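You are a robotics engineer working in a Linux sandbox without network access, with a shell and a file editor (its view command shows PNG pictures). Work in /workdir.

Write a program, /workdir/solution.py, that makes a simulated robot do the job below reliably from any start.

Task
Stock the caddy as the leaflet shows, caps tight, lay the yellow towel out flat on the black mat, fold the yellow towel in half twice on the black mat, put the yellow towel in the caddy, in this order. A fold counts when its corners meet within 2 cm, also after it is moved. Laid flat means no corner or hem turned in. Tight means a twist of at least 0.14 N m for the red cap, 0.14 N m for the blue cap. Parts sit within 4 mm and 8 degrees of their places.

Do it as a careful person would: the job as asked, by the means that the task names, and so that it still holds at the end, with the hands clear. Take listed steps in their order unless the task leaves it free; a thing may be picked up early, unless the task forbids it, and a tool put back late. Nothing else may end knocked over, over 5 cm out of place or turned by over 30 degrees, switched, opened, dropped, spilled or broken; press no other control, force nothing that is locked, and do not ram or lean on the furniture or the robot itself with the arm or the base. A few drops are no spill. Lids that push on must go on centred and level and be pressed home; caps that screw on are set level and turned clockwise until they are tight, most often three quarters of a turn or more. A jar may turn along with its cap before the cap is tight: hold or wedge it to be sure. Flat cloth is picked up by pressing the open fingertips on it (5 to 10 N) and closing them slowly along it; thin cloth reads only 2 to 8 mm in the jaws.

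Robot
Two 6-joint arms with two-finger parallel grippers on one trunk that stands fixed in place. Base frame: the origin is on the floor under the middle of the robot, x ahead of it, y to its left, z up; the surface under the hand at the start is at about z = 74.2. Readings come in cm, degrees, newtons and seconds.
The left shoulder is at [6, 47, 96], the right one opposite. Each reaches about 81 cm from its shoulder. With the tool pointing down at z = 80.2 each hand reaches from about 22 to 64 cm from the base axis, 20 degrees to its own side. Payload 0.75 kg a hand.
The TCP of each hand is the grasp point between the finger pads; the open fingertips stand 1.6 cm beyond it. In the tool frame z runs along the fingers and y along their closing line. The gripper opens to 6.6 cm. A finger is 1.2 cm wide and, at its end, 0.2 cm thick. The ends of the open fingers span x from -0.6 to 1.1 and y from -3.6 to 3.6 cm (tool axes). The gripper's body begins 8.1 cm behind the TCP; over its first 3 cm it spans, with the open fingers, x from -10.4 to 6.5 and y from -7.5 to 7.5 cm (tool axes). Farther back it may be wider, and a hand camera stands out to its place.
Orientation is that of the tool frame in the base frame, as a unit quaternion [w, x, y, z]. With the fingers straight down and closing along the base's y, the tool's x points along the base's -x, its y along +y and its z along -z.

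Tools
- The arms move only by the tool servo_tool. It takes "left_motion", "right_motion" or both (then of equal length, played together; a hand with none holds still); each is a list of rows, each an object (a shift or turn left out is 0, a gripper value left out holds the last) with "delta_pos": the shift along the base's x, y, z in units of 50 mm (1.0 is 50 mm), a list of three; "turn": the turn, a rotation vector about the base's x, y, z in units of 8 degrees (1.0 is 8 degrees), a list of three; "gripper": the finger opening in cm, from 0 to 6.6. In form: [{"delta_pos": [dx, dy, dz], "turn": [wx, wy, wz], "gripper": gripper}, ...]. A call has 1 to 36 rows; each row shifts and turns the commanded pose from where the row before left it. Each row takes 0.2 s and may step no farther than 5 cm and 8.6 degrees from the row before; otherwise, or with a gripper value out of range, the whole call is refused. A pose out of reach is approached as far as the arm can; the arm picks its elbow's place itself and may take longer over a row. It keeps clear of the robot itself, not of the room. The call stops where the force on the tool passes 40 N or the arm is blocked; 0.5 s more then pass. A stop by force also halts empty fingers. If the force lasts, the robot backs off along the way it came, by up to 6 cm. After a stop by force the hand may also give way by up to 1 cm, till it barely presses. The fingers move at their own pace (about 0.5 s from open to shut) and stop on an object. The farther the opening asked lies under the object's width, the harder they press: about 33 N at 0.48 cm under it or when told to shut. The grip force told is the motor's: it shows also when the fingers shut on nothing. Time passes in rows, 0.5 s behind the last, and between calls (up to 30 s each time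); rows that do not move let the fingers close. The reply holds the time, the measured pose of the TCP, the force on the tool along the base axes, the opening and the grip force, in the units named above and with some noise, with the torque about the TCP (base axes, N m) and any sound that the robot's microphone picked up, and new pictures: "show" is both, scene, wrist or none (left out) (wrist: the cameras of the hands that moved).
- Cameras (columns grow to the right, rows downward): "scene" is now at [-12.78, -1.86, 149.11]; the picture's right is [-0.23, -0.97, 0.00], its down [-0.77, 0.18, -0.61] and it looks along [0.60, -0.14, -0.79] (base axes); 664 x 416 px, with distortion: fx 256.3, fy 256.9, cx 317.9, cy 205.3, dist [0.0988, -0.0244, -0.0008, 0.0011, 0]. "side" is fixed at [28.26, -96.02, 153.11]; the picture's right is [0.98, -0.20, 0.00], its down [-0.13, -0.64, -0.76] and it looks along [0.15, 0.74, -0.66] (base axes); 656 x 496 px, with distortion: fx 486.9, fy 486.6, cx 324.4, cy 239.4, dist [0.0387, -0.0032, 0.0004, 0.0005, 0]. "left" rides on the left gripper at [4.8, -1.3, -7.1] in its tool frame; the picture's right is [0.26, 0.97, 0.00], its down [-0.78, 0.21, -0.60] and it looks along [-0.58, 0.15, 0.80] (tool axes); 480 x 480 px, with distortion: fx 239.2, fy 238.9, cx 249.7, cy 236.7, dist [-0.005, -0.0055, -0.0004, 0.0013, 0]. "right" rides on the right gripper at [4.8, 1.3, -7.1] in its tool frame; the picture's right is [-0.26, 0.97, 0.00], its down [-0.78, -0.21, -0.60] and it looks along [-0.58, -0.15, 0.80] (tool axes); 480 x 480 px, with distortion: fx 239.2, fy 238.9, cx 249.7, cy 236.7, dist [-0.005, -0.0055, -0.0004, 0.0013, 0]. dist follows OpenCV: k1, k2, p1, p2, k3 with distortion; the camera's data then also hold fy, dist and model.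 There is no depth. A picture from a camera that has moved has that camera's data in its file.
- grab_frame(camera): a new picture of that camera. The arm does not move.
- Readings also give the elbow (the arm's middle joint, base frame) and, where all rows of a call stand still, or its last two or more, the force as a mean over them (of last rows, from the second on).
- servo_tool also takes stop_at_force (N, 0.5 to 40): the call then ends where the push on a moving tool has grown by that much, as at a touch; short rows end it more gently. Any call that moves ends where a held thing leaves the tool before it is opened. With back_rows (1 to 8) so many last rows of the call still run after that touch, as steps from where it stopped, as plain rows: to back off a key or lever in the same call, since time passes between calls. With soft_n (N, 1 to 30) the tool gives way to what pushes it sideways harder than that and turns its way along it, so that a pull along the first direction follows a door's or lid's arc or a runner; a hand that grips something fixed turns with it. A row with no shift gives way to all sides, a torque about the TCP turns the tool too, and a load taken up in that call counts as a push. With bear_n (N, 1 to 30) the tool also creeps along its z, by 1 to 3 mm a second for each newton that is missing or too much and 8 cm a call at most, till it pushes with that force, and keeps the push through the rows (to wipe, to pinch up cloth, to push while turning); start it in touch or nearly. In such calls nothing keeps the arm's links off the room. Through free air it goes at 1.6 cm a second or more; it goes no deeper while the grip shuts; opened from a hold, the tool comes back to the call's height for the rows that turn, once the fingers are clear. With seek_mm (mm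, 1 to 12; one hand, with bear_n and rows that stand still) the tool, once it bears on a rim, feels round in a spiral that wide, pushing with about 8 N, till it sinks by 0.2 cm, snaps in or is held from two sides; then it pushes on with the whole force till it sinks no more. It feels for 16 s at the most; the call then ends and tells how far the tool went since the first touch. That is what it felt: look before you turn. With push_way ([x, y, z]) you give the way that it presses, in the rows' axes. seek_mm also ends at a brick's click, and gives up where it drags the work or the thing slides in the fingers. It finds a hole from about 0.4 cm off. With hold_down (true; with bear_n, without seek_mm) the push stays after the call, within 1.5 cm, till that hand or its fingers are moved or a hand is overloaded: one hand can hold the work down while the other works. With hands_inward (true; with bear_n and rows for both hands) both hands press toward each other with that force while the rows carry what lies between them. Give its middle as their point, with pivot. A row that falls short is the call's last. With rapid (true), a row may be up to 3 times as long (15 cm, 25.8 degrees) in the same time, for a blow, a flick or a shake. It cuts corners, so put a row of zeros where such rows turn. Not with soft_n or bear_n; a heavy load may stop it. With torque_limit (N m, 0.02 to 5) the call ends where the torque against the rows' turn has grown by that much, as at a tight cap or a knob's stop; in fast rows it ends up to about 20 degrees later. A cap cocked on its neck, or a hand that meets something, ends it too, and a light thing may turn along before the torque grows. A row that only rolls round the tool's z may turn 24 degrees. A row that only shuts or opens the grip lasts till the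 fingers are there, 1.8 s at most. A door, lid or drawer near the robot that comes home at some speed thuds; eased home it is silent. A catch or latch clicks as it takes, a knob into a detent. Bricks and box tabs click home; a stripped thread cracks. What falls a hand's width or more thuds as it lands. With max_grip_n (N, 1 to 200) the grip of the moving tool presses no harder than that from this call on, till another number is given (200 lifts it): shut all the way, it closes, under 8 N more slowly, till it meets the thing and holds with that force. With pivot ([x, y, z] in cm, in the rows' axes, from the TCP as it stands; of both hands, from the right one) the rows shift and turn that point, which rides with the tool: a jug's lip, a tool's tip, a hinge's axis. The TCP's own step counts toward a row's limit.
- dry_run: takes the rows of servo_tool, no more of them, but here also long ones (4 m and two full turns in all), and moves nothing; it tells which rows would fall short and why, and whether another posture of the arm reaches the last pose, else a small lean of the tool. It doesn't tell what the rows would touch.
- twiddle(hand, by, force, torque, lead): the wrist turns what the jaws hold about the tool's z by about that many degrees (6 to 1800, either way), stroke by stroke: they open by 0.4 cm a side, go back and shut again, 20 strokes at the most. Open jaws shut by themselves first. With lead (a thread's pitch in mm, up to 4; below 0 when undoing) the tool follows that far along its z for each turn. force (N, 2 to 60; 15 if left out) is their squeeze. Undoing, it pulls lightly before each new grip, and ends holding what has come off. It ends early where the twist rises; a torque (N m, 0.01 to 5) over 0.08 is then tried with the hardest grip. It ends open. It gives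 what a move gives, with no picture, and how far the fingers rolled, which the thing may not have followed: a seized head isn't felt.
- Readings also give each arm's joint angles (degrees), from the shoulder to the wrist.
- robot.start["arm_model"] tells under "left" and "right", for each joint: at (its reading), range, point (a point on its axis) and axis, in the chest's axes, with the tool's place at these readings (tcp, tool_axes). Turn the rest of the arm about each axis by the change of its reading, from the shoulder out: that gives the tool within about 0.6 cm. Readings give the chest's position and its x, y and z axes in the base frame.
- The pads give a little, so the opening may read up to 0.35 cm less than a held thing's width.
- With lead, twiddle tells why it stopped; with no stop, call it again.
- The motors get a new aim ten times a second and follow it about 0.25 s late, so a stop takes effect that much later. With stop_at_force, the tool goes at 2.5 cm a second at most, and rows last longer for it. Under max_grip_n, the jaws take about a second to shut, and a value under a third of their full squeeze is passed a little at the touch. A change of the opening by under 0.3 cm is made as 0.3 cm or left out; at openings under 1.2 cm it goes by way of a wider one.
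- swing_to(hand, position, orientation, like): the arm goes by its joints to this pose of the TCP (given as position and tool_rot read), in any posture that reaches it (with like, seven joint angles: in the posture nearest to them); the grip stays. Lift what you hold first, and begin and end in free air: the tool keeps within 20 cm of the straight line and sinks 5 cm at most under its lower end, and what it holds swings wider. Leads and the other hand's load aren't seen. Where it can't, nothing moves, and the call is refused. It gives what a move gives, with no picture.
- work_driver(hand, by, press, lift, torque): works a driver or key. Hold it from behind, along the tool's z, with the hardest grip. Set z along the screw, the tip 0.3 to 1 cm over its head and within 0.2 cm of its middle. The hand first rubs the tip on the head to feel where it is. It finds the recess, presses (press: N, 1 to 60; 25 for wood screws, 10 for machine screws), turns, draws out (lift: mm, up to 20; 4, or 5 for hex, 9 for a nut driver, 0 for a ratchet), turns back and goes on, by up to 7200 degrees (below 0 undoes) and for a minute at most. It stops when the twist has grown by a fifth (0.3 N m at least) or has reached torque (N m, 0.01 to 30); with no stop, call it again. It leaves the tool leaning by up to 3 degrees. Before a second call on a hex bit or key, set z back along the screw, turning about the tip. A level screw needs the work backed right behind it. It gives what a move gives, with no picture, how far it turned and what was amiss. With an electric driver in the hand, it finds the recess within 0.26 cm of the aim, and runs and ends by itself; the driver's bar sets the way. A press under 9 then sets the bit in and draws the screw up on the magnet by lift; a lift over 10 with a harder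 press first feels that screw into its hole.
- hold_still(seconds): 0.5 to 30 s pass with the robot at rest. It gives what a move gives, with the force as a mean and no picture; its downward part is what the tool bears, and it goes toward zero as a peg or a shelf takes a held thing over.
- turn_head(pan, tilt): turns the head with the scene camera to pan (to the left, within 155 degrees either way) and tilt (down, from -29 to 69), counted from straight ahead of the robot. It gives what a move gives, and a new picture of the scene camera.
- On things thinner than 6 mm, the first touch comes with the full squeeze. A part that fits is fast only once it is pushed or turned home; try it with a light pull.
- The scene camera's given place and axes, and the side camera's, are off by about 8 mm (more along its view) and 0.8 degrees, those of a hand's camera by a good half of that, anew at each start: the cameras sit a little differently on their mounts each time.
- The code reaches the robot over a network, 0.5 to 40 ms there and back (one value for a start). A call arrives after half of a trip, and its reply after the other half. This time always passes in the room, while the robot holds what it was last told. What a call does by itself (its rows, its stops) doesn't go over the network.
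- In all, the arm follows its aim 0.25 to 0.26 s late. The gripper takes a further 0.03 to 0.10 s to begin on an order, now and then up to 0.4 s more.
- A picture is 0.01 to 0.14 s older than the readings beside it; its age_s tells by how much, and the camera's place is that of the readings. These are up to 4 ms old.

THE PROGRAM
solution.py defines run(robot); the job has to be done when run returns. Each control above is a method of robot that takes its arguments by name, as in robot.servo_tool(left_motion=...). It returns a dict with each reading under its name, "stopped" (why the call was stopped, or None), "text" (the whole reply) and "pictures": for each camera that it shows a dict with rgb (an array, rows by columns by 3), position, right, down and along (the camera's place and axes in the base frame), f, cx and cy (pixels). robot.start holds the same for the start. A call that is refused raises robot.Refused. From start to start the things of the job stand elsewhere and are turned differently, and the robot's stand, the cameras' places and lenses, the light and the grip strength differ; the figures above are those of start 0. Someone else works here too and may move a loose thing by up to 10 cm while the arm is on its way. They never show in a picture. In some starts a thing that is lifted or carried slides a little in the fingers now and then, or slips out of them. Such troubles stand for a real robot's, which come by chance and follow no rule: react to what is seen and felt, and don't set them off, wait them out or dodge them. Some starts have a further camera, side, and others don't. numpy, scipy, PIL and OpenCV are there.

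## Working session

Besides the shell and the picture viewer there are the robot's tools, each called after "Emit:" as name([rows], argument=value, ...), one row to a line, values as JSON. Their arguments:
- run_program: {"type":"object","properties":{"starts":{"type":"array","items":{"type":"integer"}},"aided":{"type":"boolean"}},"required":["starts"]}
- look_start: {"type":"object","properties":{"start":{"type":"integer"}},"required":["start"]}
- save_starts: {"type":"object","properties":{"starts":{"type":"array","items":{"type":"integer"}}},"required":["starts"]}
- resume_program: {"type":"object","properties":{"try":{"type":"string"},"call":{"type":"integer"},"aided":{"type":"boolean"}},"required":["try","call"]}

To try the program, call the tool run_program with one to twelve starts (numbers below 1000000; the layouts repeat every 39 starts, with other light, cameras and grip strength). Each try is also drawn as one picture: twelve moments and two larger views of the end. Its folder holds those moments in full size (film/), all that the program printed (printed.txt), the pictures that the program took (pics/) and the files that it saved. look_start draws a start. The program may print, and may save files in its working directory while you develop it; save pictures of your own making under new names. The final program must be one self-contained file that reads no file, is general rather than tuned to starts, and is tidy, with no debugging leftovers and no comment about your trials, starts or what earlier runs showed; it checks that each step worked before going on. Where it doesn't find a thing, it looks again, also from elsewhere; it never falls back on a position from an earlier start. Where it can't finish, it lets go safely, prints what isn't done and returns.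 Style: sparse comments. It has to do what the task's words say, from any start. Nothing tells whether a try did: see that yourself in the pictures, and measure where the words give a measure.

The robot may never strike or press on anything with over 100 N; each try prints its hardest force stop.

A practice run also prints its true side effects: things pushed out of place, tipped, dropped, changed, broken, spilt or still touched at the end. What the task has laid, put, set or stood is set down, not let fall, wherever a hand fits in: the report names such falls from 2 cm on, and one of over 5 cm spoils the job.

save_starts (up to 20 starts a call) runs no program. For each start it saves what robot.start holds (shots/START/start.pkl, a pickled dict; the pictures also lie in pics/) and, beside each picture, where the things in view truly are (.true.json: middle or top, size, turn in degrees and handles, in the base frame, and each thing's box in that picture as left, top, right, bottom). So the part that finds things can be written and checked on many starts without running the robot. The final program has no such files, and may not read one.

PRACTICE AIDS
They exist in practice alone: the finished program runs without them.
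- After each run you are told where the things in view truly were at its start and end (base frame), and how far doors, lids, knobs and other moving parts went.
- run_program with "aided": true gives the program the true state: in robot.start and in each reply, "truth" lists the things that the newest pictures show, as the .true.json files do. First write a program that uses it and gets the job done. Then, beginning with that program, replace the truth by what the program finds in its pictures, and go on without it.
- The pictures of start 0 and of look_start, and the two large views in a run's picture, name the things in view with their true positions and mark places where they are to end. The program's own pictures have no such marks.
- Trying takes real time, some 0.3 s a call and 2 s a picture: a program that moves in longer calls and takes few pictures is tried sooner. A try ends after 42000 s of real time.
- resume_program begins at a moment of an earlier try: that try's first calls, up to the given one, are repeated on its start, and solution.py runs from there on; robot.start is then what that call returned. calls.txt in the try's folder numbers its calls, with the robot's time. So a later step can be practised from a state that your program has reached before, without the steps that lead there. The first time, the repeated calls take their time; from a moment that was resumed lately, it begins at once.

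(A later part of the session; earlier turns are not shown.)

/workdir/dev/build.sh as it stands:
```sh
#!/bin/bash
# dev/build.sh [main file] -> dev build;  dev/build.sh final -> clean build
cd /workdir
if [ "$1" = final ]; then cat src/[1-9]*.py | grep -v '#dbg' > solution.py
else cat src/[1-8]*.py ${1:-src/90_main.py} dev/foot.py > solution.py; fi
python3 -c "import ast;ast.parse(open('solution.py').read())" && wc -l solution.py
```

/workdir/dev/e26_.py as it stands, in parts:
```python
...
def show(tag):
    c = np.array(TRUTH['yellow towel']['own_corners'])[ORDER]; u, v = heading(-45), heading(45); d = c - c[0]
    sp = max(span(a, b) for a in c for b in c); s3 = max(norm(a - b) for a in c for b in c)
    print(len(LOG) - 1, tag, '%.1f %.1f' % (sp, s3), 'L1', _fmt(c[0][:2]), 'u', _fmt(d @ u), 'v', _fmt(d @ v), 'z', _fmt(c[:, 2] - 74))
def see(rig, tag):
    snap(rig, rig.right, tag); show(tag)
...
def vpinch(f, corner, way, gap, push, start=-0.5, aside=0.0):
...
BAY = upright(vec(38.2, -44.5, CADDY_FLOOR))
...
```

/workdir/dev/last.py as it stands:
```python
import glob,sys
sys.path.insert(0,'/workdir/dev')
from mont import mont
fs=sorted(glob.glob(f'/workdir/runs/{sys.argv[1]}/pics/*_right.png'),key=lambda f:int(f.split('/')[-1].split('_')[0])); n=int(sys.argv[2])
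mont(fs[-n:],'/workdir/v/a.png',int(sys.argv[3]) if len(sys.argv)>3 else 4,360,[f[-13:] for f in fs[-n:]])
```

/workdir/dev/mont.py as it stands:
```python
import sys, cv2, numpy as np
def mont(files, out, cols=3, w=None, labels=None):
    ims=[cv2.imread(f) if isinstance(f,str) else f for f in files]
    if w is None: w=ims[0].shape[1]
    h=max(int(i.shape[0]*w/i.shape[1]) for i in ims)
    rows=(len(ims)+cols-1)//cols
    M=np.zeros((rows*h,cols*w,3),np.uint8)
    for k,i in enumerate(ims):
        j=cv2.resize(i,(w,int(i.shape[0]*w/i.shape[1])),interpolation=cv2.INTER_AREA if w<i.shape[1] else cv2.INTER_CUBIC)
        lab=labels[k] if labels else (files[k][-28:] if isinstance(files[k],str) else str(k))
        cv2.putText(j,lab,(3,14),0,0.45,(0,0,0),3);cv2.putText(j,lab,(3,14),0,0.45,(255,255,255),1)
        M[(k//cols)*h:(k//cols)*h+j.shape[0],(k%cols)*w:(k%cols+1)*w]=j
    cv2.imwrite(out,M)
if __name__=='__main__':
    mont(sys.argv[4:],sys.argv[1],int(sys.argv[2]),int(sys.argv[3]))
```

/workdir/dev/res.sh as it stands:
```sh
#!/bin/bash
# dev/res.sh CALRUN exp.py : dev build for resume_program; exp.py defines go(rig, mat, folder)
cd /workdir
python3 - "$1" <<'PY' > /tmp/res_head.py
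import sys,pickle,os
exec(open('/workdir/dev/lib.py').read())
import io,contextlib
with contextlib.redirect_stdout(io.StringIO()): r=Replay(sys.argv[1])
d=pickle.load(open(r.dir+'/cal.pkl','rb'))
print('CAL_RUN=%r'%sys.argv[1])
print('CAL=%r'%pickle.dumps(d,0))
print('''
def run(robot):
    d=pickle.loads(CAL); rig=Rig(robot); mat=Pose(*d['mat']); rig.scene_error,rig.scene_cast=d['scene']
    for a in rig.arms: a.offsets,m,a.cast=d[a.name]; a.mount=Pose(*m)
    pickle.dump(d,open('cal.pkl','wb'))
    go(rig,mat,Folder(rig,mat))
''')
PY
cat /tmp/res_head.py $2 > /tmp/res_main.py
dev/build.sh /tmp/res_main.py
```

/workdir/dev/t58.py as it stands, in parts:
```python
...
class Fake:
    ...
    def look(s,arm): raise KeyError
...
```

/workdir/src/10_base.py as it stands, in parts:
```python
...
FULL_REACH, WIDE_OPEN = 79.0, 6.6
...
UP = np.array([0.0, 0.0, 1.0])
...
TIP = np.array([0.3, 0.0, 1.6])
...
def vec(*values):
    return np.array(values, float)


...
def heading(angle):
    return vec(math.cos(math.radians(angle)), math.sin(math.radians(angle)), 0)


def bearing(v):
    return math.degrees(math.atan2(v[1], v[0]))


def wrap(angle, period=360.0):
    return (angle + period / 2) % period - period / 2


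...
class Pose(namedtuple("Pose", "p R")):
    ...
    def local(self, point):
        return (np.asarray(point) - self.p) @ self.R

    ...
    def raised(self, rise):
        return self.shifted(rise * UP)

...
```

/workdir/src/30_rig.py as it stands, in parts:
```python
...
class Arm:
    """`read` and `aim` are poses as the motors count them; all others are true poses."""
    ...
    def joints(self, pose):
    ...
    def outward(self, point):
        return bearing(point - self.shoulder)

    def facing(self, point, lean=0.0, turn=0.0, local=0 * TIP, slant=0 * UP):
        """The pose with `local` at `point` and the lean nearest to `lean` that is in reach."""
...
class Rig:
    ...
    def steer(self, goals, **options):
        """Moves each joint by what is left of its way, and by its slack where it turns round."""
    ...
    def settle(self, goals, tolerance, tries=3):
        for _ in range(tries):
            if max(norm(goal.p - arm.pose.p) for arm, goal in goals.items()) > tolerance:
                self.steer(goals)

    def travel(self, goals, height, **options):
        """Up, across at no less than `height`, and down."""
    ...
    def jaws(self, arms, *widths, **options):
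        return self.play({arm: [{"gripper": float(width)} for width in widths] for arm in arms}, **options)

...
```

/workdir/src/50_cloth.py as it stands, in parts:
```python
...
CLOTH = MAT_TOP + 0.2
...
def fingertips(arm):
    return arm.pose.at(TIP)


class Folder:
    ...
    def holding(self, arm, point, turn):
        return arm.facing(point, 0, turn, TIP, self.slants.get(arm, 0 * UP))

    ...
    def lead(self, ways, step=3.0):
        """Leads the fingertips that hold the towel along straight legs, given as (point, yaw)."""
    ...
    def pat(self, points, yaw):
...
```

```bash
cd /workdir; diff dev/cloth_v13.py dev/cloth_v14.py
```

```text
6c6,7
< BAY_SIZE, PINCH_FORCE = 21.6, 7
---
> BAY_SIZE = 21.6
> PINCH_FORCE, SLIDE_FORCE = 7, 3
76a78,94
> def top_corner(view, tip, way):
>     """The topmost of the corners that lie at `tip`: the thin shadows of its edges fence it in."""
>     middle, z = tip + 5 * heading(way), CLOTH + 0.3
>     chart = Chart(middle - 8, middle + 8, 0.05)
>     light, paint = np.log(chart.lay(view, view.rgb[..., :2].sum(2), z) + 8), chart.lay(view, view.field["yellow"], z)
>     free, disc = paint > 0.3 * np.percentile(paint, 85), cv2.getStructuringElement(cv2.MORPH_ELLIPSE, (11, 11))
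>     for axis, (blur_x, blur_y), size in ((0, (4, 1), (11, 1)), (1, (1, 4), (1, 11))):
>         smooth = cv2.GaussianBlur(light, (0, 0), blur_x, sigmaY=blur_y)
>         free &= (cv2.morphologyEx(smooth, cv2.MORPH_BLACKHAT, np.ones(size)) < 0.035) & (abs(np.gradient(smooth, axis=axis)) < 0.04)
>     patches = cv2.connectedComponents(cv2.erode(free.astype(np.uint8), disc))[1]
>     seeds = patches[(chart.distance(tip + 9 * heading(way)) < 2.5) & (patches > 0)]
>     if not seeds.size:
>         raise Failure("the towel's corners are not in sight")
>     top = chart.xy[cv2.dilate((patches == np.bincount(seeds).argmax()).astype(np.uint8), disc) > 0]
>     return at_height(top[(top @ heading(way)[:2]).argmin()], CLOTH)
> 
> 
225c243
<             rig.jaws(missing, 0, 0)
---
>             rig.jaws(missing, 0, 0, max_grip_n=40)
585,592d602
<     def left_behind(self, arm):
<         """How much cloth lies on the mat on the outer side of a lifted tuck."""
<         view, tip = self.rig.look(arm), fingertips(arm)
<         view.hide(arm.pose.at(list(product((-1, 4.5), (-0.9, 0.9), (-1, 2)))), 0)
<         chart = Chart(tip - 9, tip + 9, 0.1)
<         out, aside = np.moveaxis((chart.xy - tip[:2]) @ arm.pose.R[:2, :2], 2, 0)
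<         return chart.lay(view, view.share["yellow"], CLOTH)[(out > 0) & (abs(aside) < 2.5)].sum() * chart.cell ** 2
< 
594c604
<         """Lifts the corners that lie on each other in one pinch, and gives the place where they lay."""
---
>         """Lifts the two corners that lie on each other in one pinch, and gives the place where they lay."""
598,601c608,613
<             self.lead({arm: [(start + 3 * heading(hold.way) + 7 * UP, None)]}, 2.0)
<             left = self.left_behind(arm)
<             note("@peeled", left, towel())  #dbg
<             if left < 1.2:
---
>             self.lead({arm: [(start + 5 * heading(hold.way) + 6.5 * UP, None)]}, 2.0)
>             view, chart = self.rig.look(arm), Chart(start - 3, start + 3, 0.1)
>             left_behind = chart.lay(view, view.share["yellow"], CLOTH)[chart.distance(start - 0.8 * heading(hold.way)) < 1.8].mean()
>             note("@peeled", left_behind, start, towel())  #dbg
>             if "own_corners" in TRUTH.get("yellow towel", {}): left_behind = 1.0 * any(span(c, start) < 8 and c[2] < CLOTH + 1.5 for c in TRUTH["yellow towel"]["own_corners"])  #dbg
>             if left_behind < 0.25:
604,619c616,677
<             self.release(arm, at={arm: start}, rise=0.6, opening=4.5)
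<             self.pat(arm, hold.point, hold.way)
<         raise Failure("the lowest corner doesn't come into the fingers")
< 
<     def pat(self, arm, corner, way):
<         """Presses the crease of a pinch out of the corners near `corner`, and gives their tip."""
<         tip = Hold(corner, way, yaw=way, depth=2.0)
<         self.rig.travel({arm: tip.pose(arm).raised(7)}, 82, grip=WIDE_OPEN)
<         tip.find(self.rig.look(arm))
<         goal = arm.standing(tip.point + 2.2 * heading(way) + 0.4 * UP, way - 90, 0)[0]
<         self.rig.travel({arm: goal.raised(5)}, 80, grip=0)
<         self.touch({arm: goal}, 8)
<         self.rig.press([arm], 8, 10)
<         self.rig.move({arm: [arm.pose.raised(7)]}, step=2.0)
<         snap(self.rig, arm, "patted")  #dbg
<         return tip.point
---
>             self.release(arm, at={arm: start}, rise=0.9, lift=5.0)
>             self.iron({arm: Stroke(hold.point + 1.5 * heading(hold.into + 90), hold.into + 190, 4.6)})
>             hold.deepen()
>         raise Failure("the lower corner doesn't come into the fingers")
> 
>     def sight(self, corner, way):
>         """Of the corners that lie on each other near `corner`: the topmost, and the corner of their outline."""
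>         arm, stack = self.rig.right, Hold(corner, way, "square", yaw=way, depth=2.0)
>         self.rig.travel({arm: stack.pose(arm).raised(7)}, 82, grip=WIDE_OPEN)
>         view = self.rig.look(arm)
>         stack.find(view, 5)
>         top = top_corner(view, stack.point, way)
>         note("@sight", "right", top, stack.point, towel())  #dbg
>         return top, stack.point
> 
>     def pat(self, points, yaw):
>         arm = self.rig.right
>         goals = [arm.standing(point + 0.4 * UP, yaw, 0)[0] for point in points]
>         self.rig.travel({arm: goals[0].raised(5)}, 84, grip=0)
>         for goal in goals:
>             self.touch({arm: goal}, 8)
>             self.rig.press([arm], 8, 4)
>             self.rig.move({arm: [arm.pose.raised(4)]}, step=2.0)
>             snap(self.rig, arm, "patted")  #dbg
> 
>     def crease(self, start, way, inward):
>         """Presses half a towel's length of a fold, from `start` along the bearing `way`. A crease keeps the layers in register."""
>         rig, arm, along = self.rig, self.rig.right, heading(way)
>         middle = start + TOWEL / 4 * along
>         yaw = arm.outward(middle) + wrap(inward - arm.outward(middle), 180)
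>         rig.travel({arm: arm.facing(middle + 9 * UP, 0, yaw - arm.outward(middle), TIP)}, 84, grip=WIDE_OPEN)
>         shape = spot_towel(rig.look(arm), Chart(middle - 14, middle + 14, 0.1), CLOTH + 0.5)
>         if shape is None:
>             raise Failure("the towel is not where it was")
>         for by in (-3.3, 3.3, 0):
>             one, other = (shape.entry(middle + (by + aside) * along, inward) for aside in (-3, 3))
>             point = at_height((one + other) / 2 + 0.2 * heading(inward), CLOTH + 0.2)
>             goal, cost = arm.standing(point, yaw + np.clip(wrap(bearing(other - one) - way), -8, 8), 0)
>             if cost < 35:
>                 rig.steer({arm: goal.raised(3)}, step=3.0)
>                 rig.descend({arm: goal}, 1.6, 0.5)
>                 rig.press([arm], 12, 7)
>                 note("creased", point, fingertips(arm) - point, cost)  #dbg
>                 if not by: snap(rig, arm, "crease")  #dbg
>                 rig.move({arm: [arm.pose.raised(3.2)]}, step=3.0)
> 
>     def slide(self, tip, goal, way):
>         """Draws the top half with the fingertips, so that its corners go from `tip` to `goal`; the fold rolls along."""
>         rig, arm = self.rig, self.rig.right
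>         pose = arm.standing(tip + 4 * heading(way) + 0.3 * UP, way - 90, 0)[0]
>         rig.travel({arm: pose.raised(5)}, 80, grip=0)
>         self.touch({arm: pose}, SLIDE_FORCE)
>         end = fingertips(arm) + goal - tip
>         for _ in range(5):
>             shift = at_height(end - fingertips(arm), 0)
>             if norm(shift) < 0.2:
>                 break
>             count = 1 + math.ceil(norm(shift) / 0.7)
>             arm.aim = arm.aim.shifted(shift)
>             rig.play({arm: [{"delta_pos": (shift / count / 5).tolist()}] * count}, bear_n=SLIDE_FORCE, push_way=DOWN)
>             note("slid", shift, end - fingertips(arm), arm.aim.p - arm.read.p)  #dbg
>         rig.command({arm: [Pose(arm.read.p, arm.aim.R), Pose(arm.read.p + 6 * UP, arm.aim.R)]}, step=2.0)
624,626c682,687
<         along, across, inward = heading(ahead), heading(ahead + 90), heading(ahead + 135)
<         pair = Tuck(corners[0], ahead + 45, "stack", 2.4, WIDE_OPEN)
<         spine = Hold(corners[3], ahead - 45, "tip", ahead, 2.4, -1.0 * across, ahead - 90, 33, 0.3)
---
>         along, across, middle = heading(ahead), heading(ahead + 90), np.mean(corners, 0)
>         for by in (TOWEL / 2, 0):
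>             self.crease(corners[3] + by * along, ahead, ahead - 90)
>         snap(rig, right, "creased")  #dbg
>         pair = Hold(corners[0], ahead + 45, "square", ahead, 3.3, 2.6 * across, ahead + 90, step=0.25)
>         spine = Hold(corners[3], ahead - 45, "tip", ahead, 2.4, -1.0 * across, ahead - 90, 33, 0.25)
629c690,691
<         self.lead({right: [(start + 3 * UP, ahead + 45)]})
---
>         self.lead({right: [(start + 3 * UP, ahead + 90)]})
>         rig.steer({right: self.holding(right, *self.held[right])})
633,634c695
<         apart, middle = max((spine.point + spine.grip - start) @ across - 1, 10.0), np.mean(corners, 0)
<         draw = (max(self.near + 5, 33) - middle[0]) * along
---
>         apart, draw = max((spine.point + spine.grip - start) @ across - 1, 10.0), (max(self.near + 5, 33) - middle[0]) * along
637,639c698,699
<         def over(by, height, yaw):
<             point = start + by * along + height * UP
<             self.lead({left: [(point + apart * across, ahead - 90)], right: [(point, ahead + yaw)]}, 2.0)
---
>         def over(point):
>             return {left: [(point + apart * across, ahead - 90)], right: [(point, ahead + 90)]}
641,642c701,702
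<         for leg in ((-10.5, 10.5, 45), (-5, 12, 45), (1, 12, 55), (5.5, 9.5, 55)):
<             over(*leg)
---
>         for by, height in ((-10.5, 10.5), (-5, 12), (1, 12), (TOWEL / 2 - 6.5, 5.5)):
>             self.lead(over(start + by * along + height * UP), 2.0)
644,645c704
<         corner = mark.point - 0.7 * along + 0.2 * across
<         end = corner + (pair.grip @ heading(pair.way) + 5.3) * inward
---
>         end = mark.point + (pair.grip @ across - 0.2) * across - (pair.grip @ along - 0.4) * along
647,648c706
<         over(7.5, 8, -45)
<         self.lead({left: [(end + 10.2 * across + 1.5 * along + 3.5 * UP, ahead - 90)], right: [(end + 3.5 * UP, ahead - 45)]}, 1.5)
---
>         self.lead(over(end + 3.5 * UP), 1.5)
650c708
<         self.guide({left: fingertips(left) + vec(-4, 8, 5)})
---
>         self.guide({left: fingertips(left) + vec(0, 10, 4)})
652,654d709
<         self.slants = {right: 30 * inward}
<         self.lead({right: [(end + 3.3 * UP, ahead - 45)]}, 1.5)
<         self.release(right, at={right: end}, rise=2.0, opening=5.0)
656,657c711,720
<         tip = self.pat(right, corner, ahead + 135)
<         note("protrusion", tip - corner, span(tip, corner))  #dbg
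---
>         self.lead({right: [(end + 3 * UP, ahead + 90)]}, 1.5)
>         self.release(right, at={right: end}, rise=1.3, lift=5.0)
>         self.sight(mark.point, mark.way)  #dbg
>         self.iron({right: Stroke(mark.point + 0.8 * across, ahead - 20, 4.6)})
>         goal = mark.point - 0.6 * along
>         for slides_left in (2, 1, 0):
>             top, outer = self.sight(goal, mark.way)
>             if span(top, goal) < 0.8 or not slides_left:
>                 break
>             self.slide(top, goal, mark.way)
660,665c723,731
<         """Carries the towel by all four corners at once, and lays it down along a diagonal of the bay."""
<         arm, way, length, slope = self.rig.right, ahead + 135, 19.5, bay.R @ heading(-45)
<         start, self.bay = self.take_corners(arm, Tuck(corners[1], way, "stack", 2.4, WIDE_OPEN, -3)), bay
<         yaw = arm.outward(start) + self.held[arm][1] + wrap(bearing(-slope) - way)
<         self.lead({arm: [(start + 7 * heading(way) + (length + 7) * UP, None)]}, 2.0)
<         self.lead({arm: [(bay.p - 11 * slope + (length + 7) * UP, yaw)] + [(bay.p - 11 * slope + (length + 2) * UP, yaw)] * 2}, 2.0)
---
>         """Carries the towel by its closed corner, and draws it along a diagonal of the bay as it lays it down."""
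>         arm, way, slope = self.rig.right, ahead - 45, bay.R @ heading(-45)
>         self.crease(corners[3], ahead - 90, ahead)
>         self.crease(corners[3], ahead, ahead - 90)
>         self.sight(corners[1], ahead + 135)  #dbg
>         self.pinch({arm: Tuck(corners[3], way, "stack", 2.4, WIDE_OPEN, 0)})
>         start, yaw, self.bay = at_height(self.held[arm][0], CLOTH), bearing(-slope), bay
>         self.lead({arm: [(start + 3 * heading(way) + 8 * UP, None), (start + 10 * heading(way) + 27 * UP, None)]}, 2.0)
>         self.lead({arm: [(bay.p - 13 * slope + 27 * UP, yaw)] * 3}, 2.0)
667,668c733,736
<         self.lead({arm: [(bay.p + by * slope + height * UP, yaw)
<                          for by, height in ((-10, length), (-3.5, length - 2.5), (2.5, length - 7), (7, 7), (9, 2.5))]}, 1.5)
---
>         legs = [(bay.p + by * slope + height * UP, yaw) for by, height in
>                 ((-11.5, 23), (-8.5, 20.5), (-7.5, 17), (-2, 14.5), (3, 10.5), (7.5, 5.5), (9.8, 2.5))]
>         self.lead({arm: legs[:3]}, 1.5); snap(self.rig, None, "rim"); legs = legs[3:]  #dbg
>         self.lead({arm: legs}, 1.5)
670,671c738,741
<         self.pat(arm, bay.p + 11 * slope, bearing(-slope))
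<         self.rig.travel({arm: arm.facing(bay.p + 2 * slope, 0, 30 * arm.side, vec(2, 0, 20))}, 88, grip=WIDE_OPEN); snap(self.rig, arm, "bay")  #dbg
---
>         self.sight(at_height(bay.p - 11 * slope, CLOTH), yaw - 180)  #dbg
>         self.pat([bay.p + by * slope for by in (6.5, 2, -3)], yaw)
>         top, outer = self.sight(at_height(bay.p - 11 * slope, CLOTH), yaw - 180)
>         self.rig.travel({arm: arm.facing(bay.p - 2 * slope, 0, 30 * arm.side, vec(2, 0, 20))}, 88, grip=WIDE_OPEN); snap(self.rig, arm, "bay")  #dbg
```

```bash
cd /workdir
cp dev/e26_.py dev/e27_.py; cat >> dev/e27_.py <<'E'
def carry2(f, start, way, bay, length=20.0, last=11.5, rise=0.7):
    rig, arm, slope = f.rig, f.rig.right, bay.R @ heading(-135); yaw = bearing(-slope)
    f.lead({arm: [(start + 3 * heading(way) + 7 * UP, None)]}, 2.0); see(rig, "peeled")
    f.lead({arm: [(start + 9 * heading(way) + (length + 7) * UP, None)]}, 2.0)
    f.lead({arm: [(bay.p - 9 * slope + (length + 7) * UP, yaw)] + [(bay.p - 9 * slope + (length + 2) * UP, yaw)] * 2}, 2.0); see(rig, "hang")
    f.lead({arm: [(bay.p + by * slope + height * UP, yaw) for by, height in ((-8, length), (-2, length - 3), (3.5, length - 8), (7.5, 6), (8.5, 2.2))]}, 1.5)
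    see(rig, "landed")
    for by in (8.7, 10.2, last):
        goal = f.holding(arm, bay.p + by * slope + rise * UP, f.held[arm][1]); rig.steer({arm: goal}, step=0.8)
    rig.settle({arm: goal}, 0.25, 2); print("at", bay.local(fingertips(arm))); see(rig, "cornered")
    rig.jaws([arm], 2.2); see(rig, "open")
    rig.steer({arm: goal.raised(1.4)}, step=0.7, grip=3.2); rig.steer({arm: goal.raised(3)}, step=0.8, grip=5.0); rig.steer({arm: goal.raised(8)}, step=2.0); del f.held[arm]; see(rig, "freed")
    return slope, yaw
E
cp dev/e27_.py dev/e27.py; cat >> dev/e27.py <<'E'
def go(rig, mat, f):
    rig.look(rig.right)
    start = vpinch(f, vec(50.5, -21, CLOTH), 135, 6.0, 6.0)
    slope, yaw = carry2(f, start, 135, BAY)
    f.pat([BAY.p + 10.5 * slope], yaw); show("patted")
    rig.travel({rig.right: rig.right.facing(BAY.p + 3 * slope, 0, -30, vec(2, 0, 20))}, 88, grip=WIDE_OPEN); see(rig, "bay")
E
tail -12 dev/e26.py; dev/res.sh 051_start4 dev/e27.py; python3 - <<'E'
exec(open('/workdir/src/10_base.py').read())
a=Arm('right',-1)
for bay in (vec(38,-44.5,74.4),vec(38,-59.5,74.4),vec(43,-44.5,74.4),vec(43,-54.5,74.4)):
    for by,h in ((-9,27),(-9,22),(3.5,12),(11.5,0.7)):
        p=bay+by*heading(-135)+h*UP
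        pose=a.facing(p,0,wrap(45-a.outward(p)),TIP)
        print(bay[:2],by,h,np.round(a.joints(pose)),round(math.degrees(math.acos(-pose.R[2,2]))))
E
```

```text
    at = fingertips(arm); arm.aim = Pose(arm.read.p, arm.aim.R)
    f.held[arm] = at, wrap(bearing(arm.pose.R[:, 1]) - 90 - arm.outward(at))
    return at_height(at, CLOTH)
def go(rig, mat, f):
    arm, out = rig.right, heading(-45); see(rig, "start")
    for k in range(3):
        start = vp(f, 3.8)
        rig.move({arm: [arm.pose.raised(3)]}, step=0.8)
        f.lead({arm: [(start - 4 * out + 11 * UP, None)]}, 2.0); see(rig, "peeled")
        f.lead({arm: [(start + 1.5 * out + 6 * UP, None), (start + 3.5 * out + 2 * UP, None)]}, 2.0)
        f.release(arm, rise=0.3, opening=4.5); show("freed")
    vp(f, 2.8, shut=False)
1878 solution.pyTraceback (most recent call last):
  File "<stdin>", line 2, in <module>
NameError: name 'Arm' is not defined
```

Emit:
resume_program(try="051_start4", call=571, aided=true)

```text
start 4: the program ran to its end; ended at 780 s after 45 calls; force stops 0; side effects: none; picture: runs/056_start4/film.png
truly, at the start (base frame, cm): red sample bottle middle [33.3, 25.0, 78.3], turned 37.0 degrees; blue sample bottle middle [41.6, 32.3, 78.3], turned -90.0 degrees; red cap middle [46.0, 18.0, 74.8], turned -131.0 degrees; blue cap middle [33.6, 36.6, 74.8], turned -18.0 degrees; yellow towel middle [57.4, 28.3, 76.0], its own corners [[51.9, 26.6, 74.1], [56.5, 15.9, 74.7], [59.7, 19.6, 74.9], [55.7, 43.0, 75.0]], 19% lying open; black mat top [44.5, -8.0, 74.2], turned -90.0 degrees; caddy top [38.0, -44.5, 74.4], turned -90.0 degrees
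truly, at the end (base frame, cm): red sample bottle middle [52.7, -38.6, 78.7], turned 157.0 degrees; blue sample bottle middle [52.8, -50.3, 78.7], turned -8.0 degrees; red cap middle [52.7, -38.6, 82.5], turned -14.0 degrees; blue cap middle [52.8, -50.3, 82.5], turned 63.0 degrees; yellow towel middle [35.2, -46.5, 75.7], its own corners [[28.2, -54.1, 74.7], [29.4, -53.9, 74.5], [28.6, -52.9, 74.6], [27.5, -55.2, 75.4]], 22% lying open; black mat top [44.5, -8.0, 74.2], turned -90.0 degrees; caddy top [38.2, -44.5, 74.4], turned -90.0 degrees; caddy middle [41.7, -44.5, 75.8], turned -90.0 degrees; leaflet middle [80.1, -39.0, 87.3], turned -85.0 degrees
3 look 2.9 2.9 L1 [50.30 -19.10] u [0.00 -0.35 2.40 0.78] v [0.00 -0.78 0.00 -0.78] z [0.30 0.40 1.10 0.80]
14 pushed 1.6 2.3 L1 [49.20 -18.20] u [0.00 -0.49 0.71 -0.00] v [0.00 -0.78 0.28 -0.28] z [0.30 0.40 2.00 2.40]
grip 0.48 18.2 18.7 [ 47.01 -16.58  74.06]
17 shut 1.1 2.6 L1 [48.10 -17.50] u [0.00 -0.28 0.49 -0.07] v [0.00 -0.14 -0.64 0.35] z [2.10 1.60 3.50 4.10]
20 peeled 1.1 2.6 L1 [44.60 -14.40] u [0.00 -0.28 0.49 -0.07] v [0.00 -0.14 -0.49 0.49] z [7.20 6.70 8.60 9.20]
23 hang 1.1 2.6 L1 [42.70 -37.30] u [0.00 -0.21 -0.64 0.28] v [0.00 0.35 -0.64 -0.00] z [24.50 24.00 25.90 26.50]
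25 landed 1.2 2.7 L1 [30.50 -49.60] u [0.00 -0.07 -0.57 0.42] v [0.00 0.35 -0.71 0.00] z [5.00 4.50 6.50 7.10]
at [-8.02 -8.09  0.83]
29 cornered 1.2 2.7 L1 [29.20 -53.40] u [0.00 -0.21 -0.78 0.28] v [0.00 0.35 -0.64 -0.00] z [3.20 2.70 4.70 5.30]
31 open 1.3 2.7 L1 [29.10 -53.50] u [0.00 -0.49 -0.07 -0.28] v [0.00 0.49 -0.78 -0.28] z [2.60 2.50 4.80 4.90]
35 freed 1.9 2.7 L1 [29.10 -53.80] u [0.00 -0.71 -0.42 -0.64] v [0.00 0.42 -1.41 -0.78] z [1.50 1.60 3.50 3.00]
43 patted 2.5 2.7 L1 [29.40 -53.90] u [0.00 -1.27 -0.42 -0.71] v [0.00 0.14 -2.26 -0.99] z [0.50 0.60 1.40 0.70]
45 bay 2.5 2.7 L1 [29.40 -53.90] u [0.00 -1.27 -0.42 -0.71] v [0.00 0.14 -2.26 -0.99] z [0.50 0.60 1.40 0.70]
```

```bash
cd /workdir; python3 dev/last.py 056_start4 10 5
```

```text
(no output)
```

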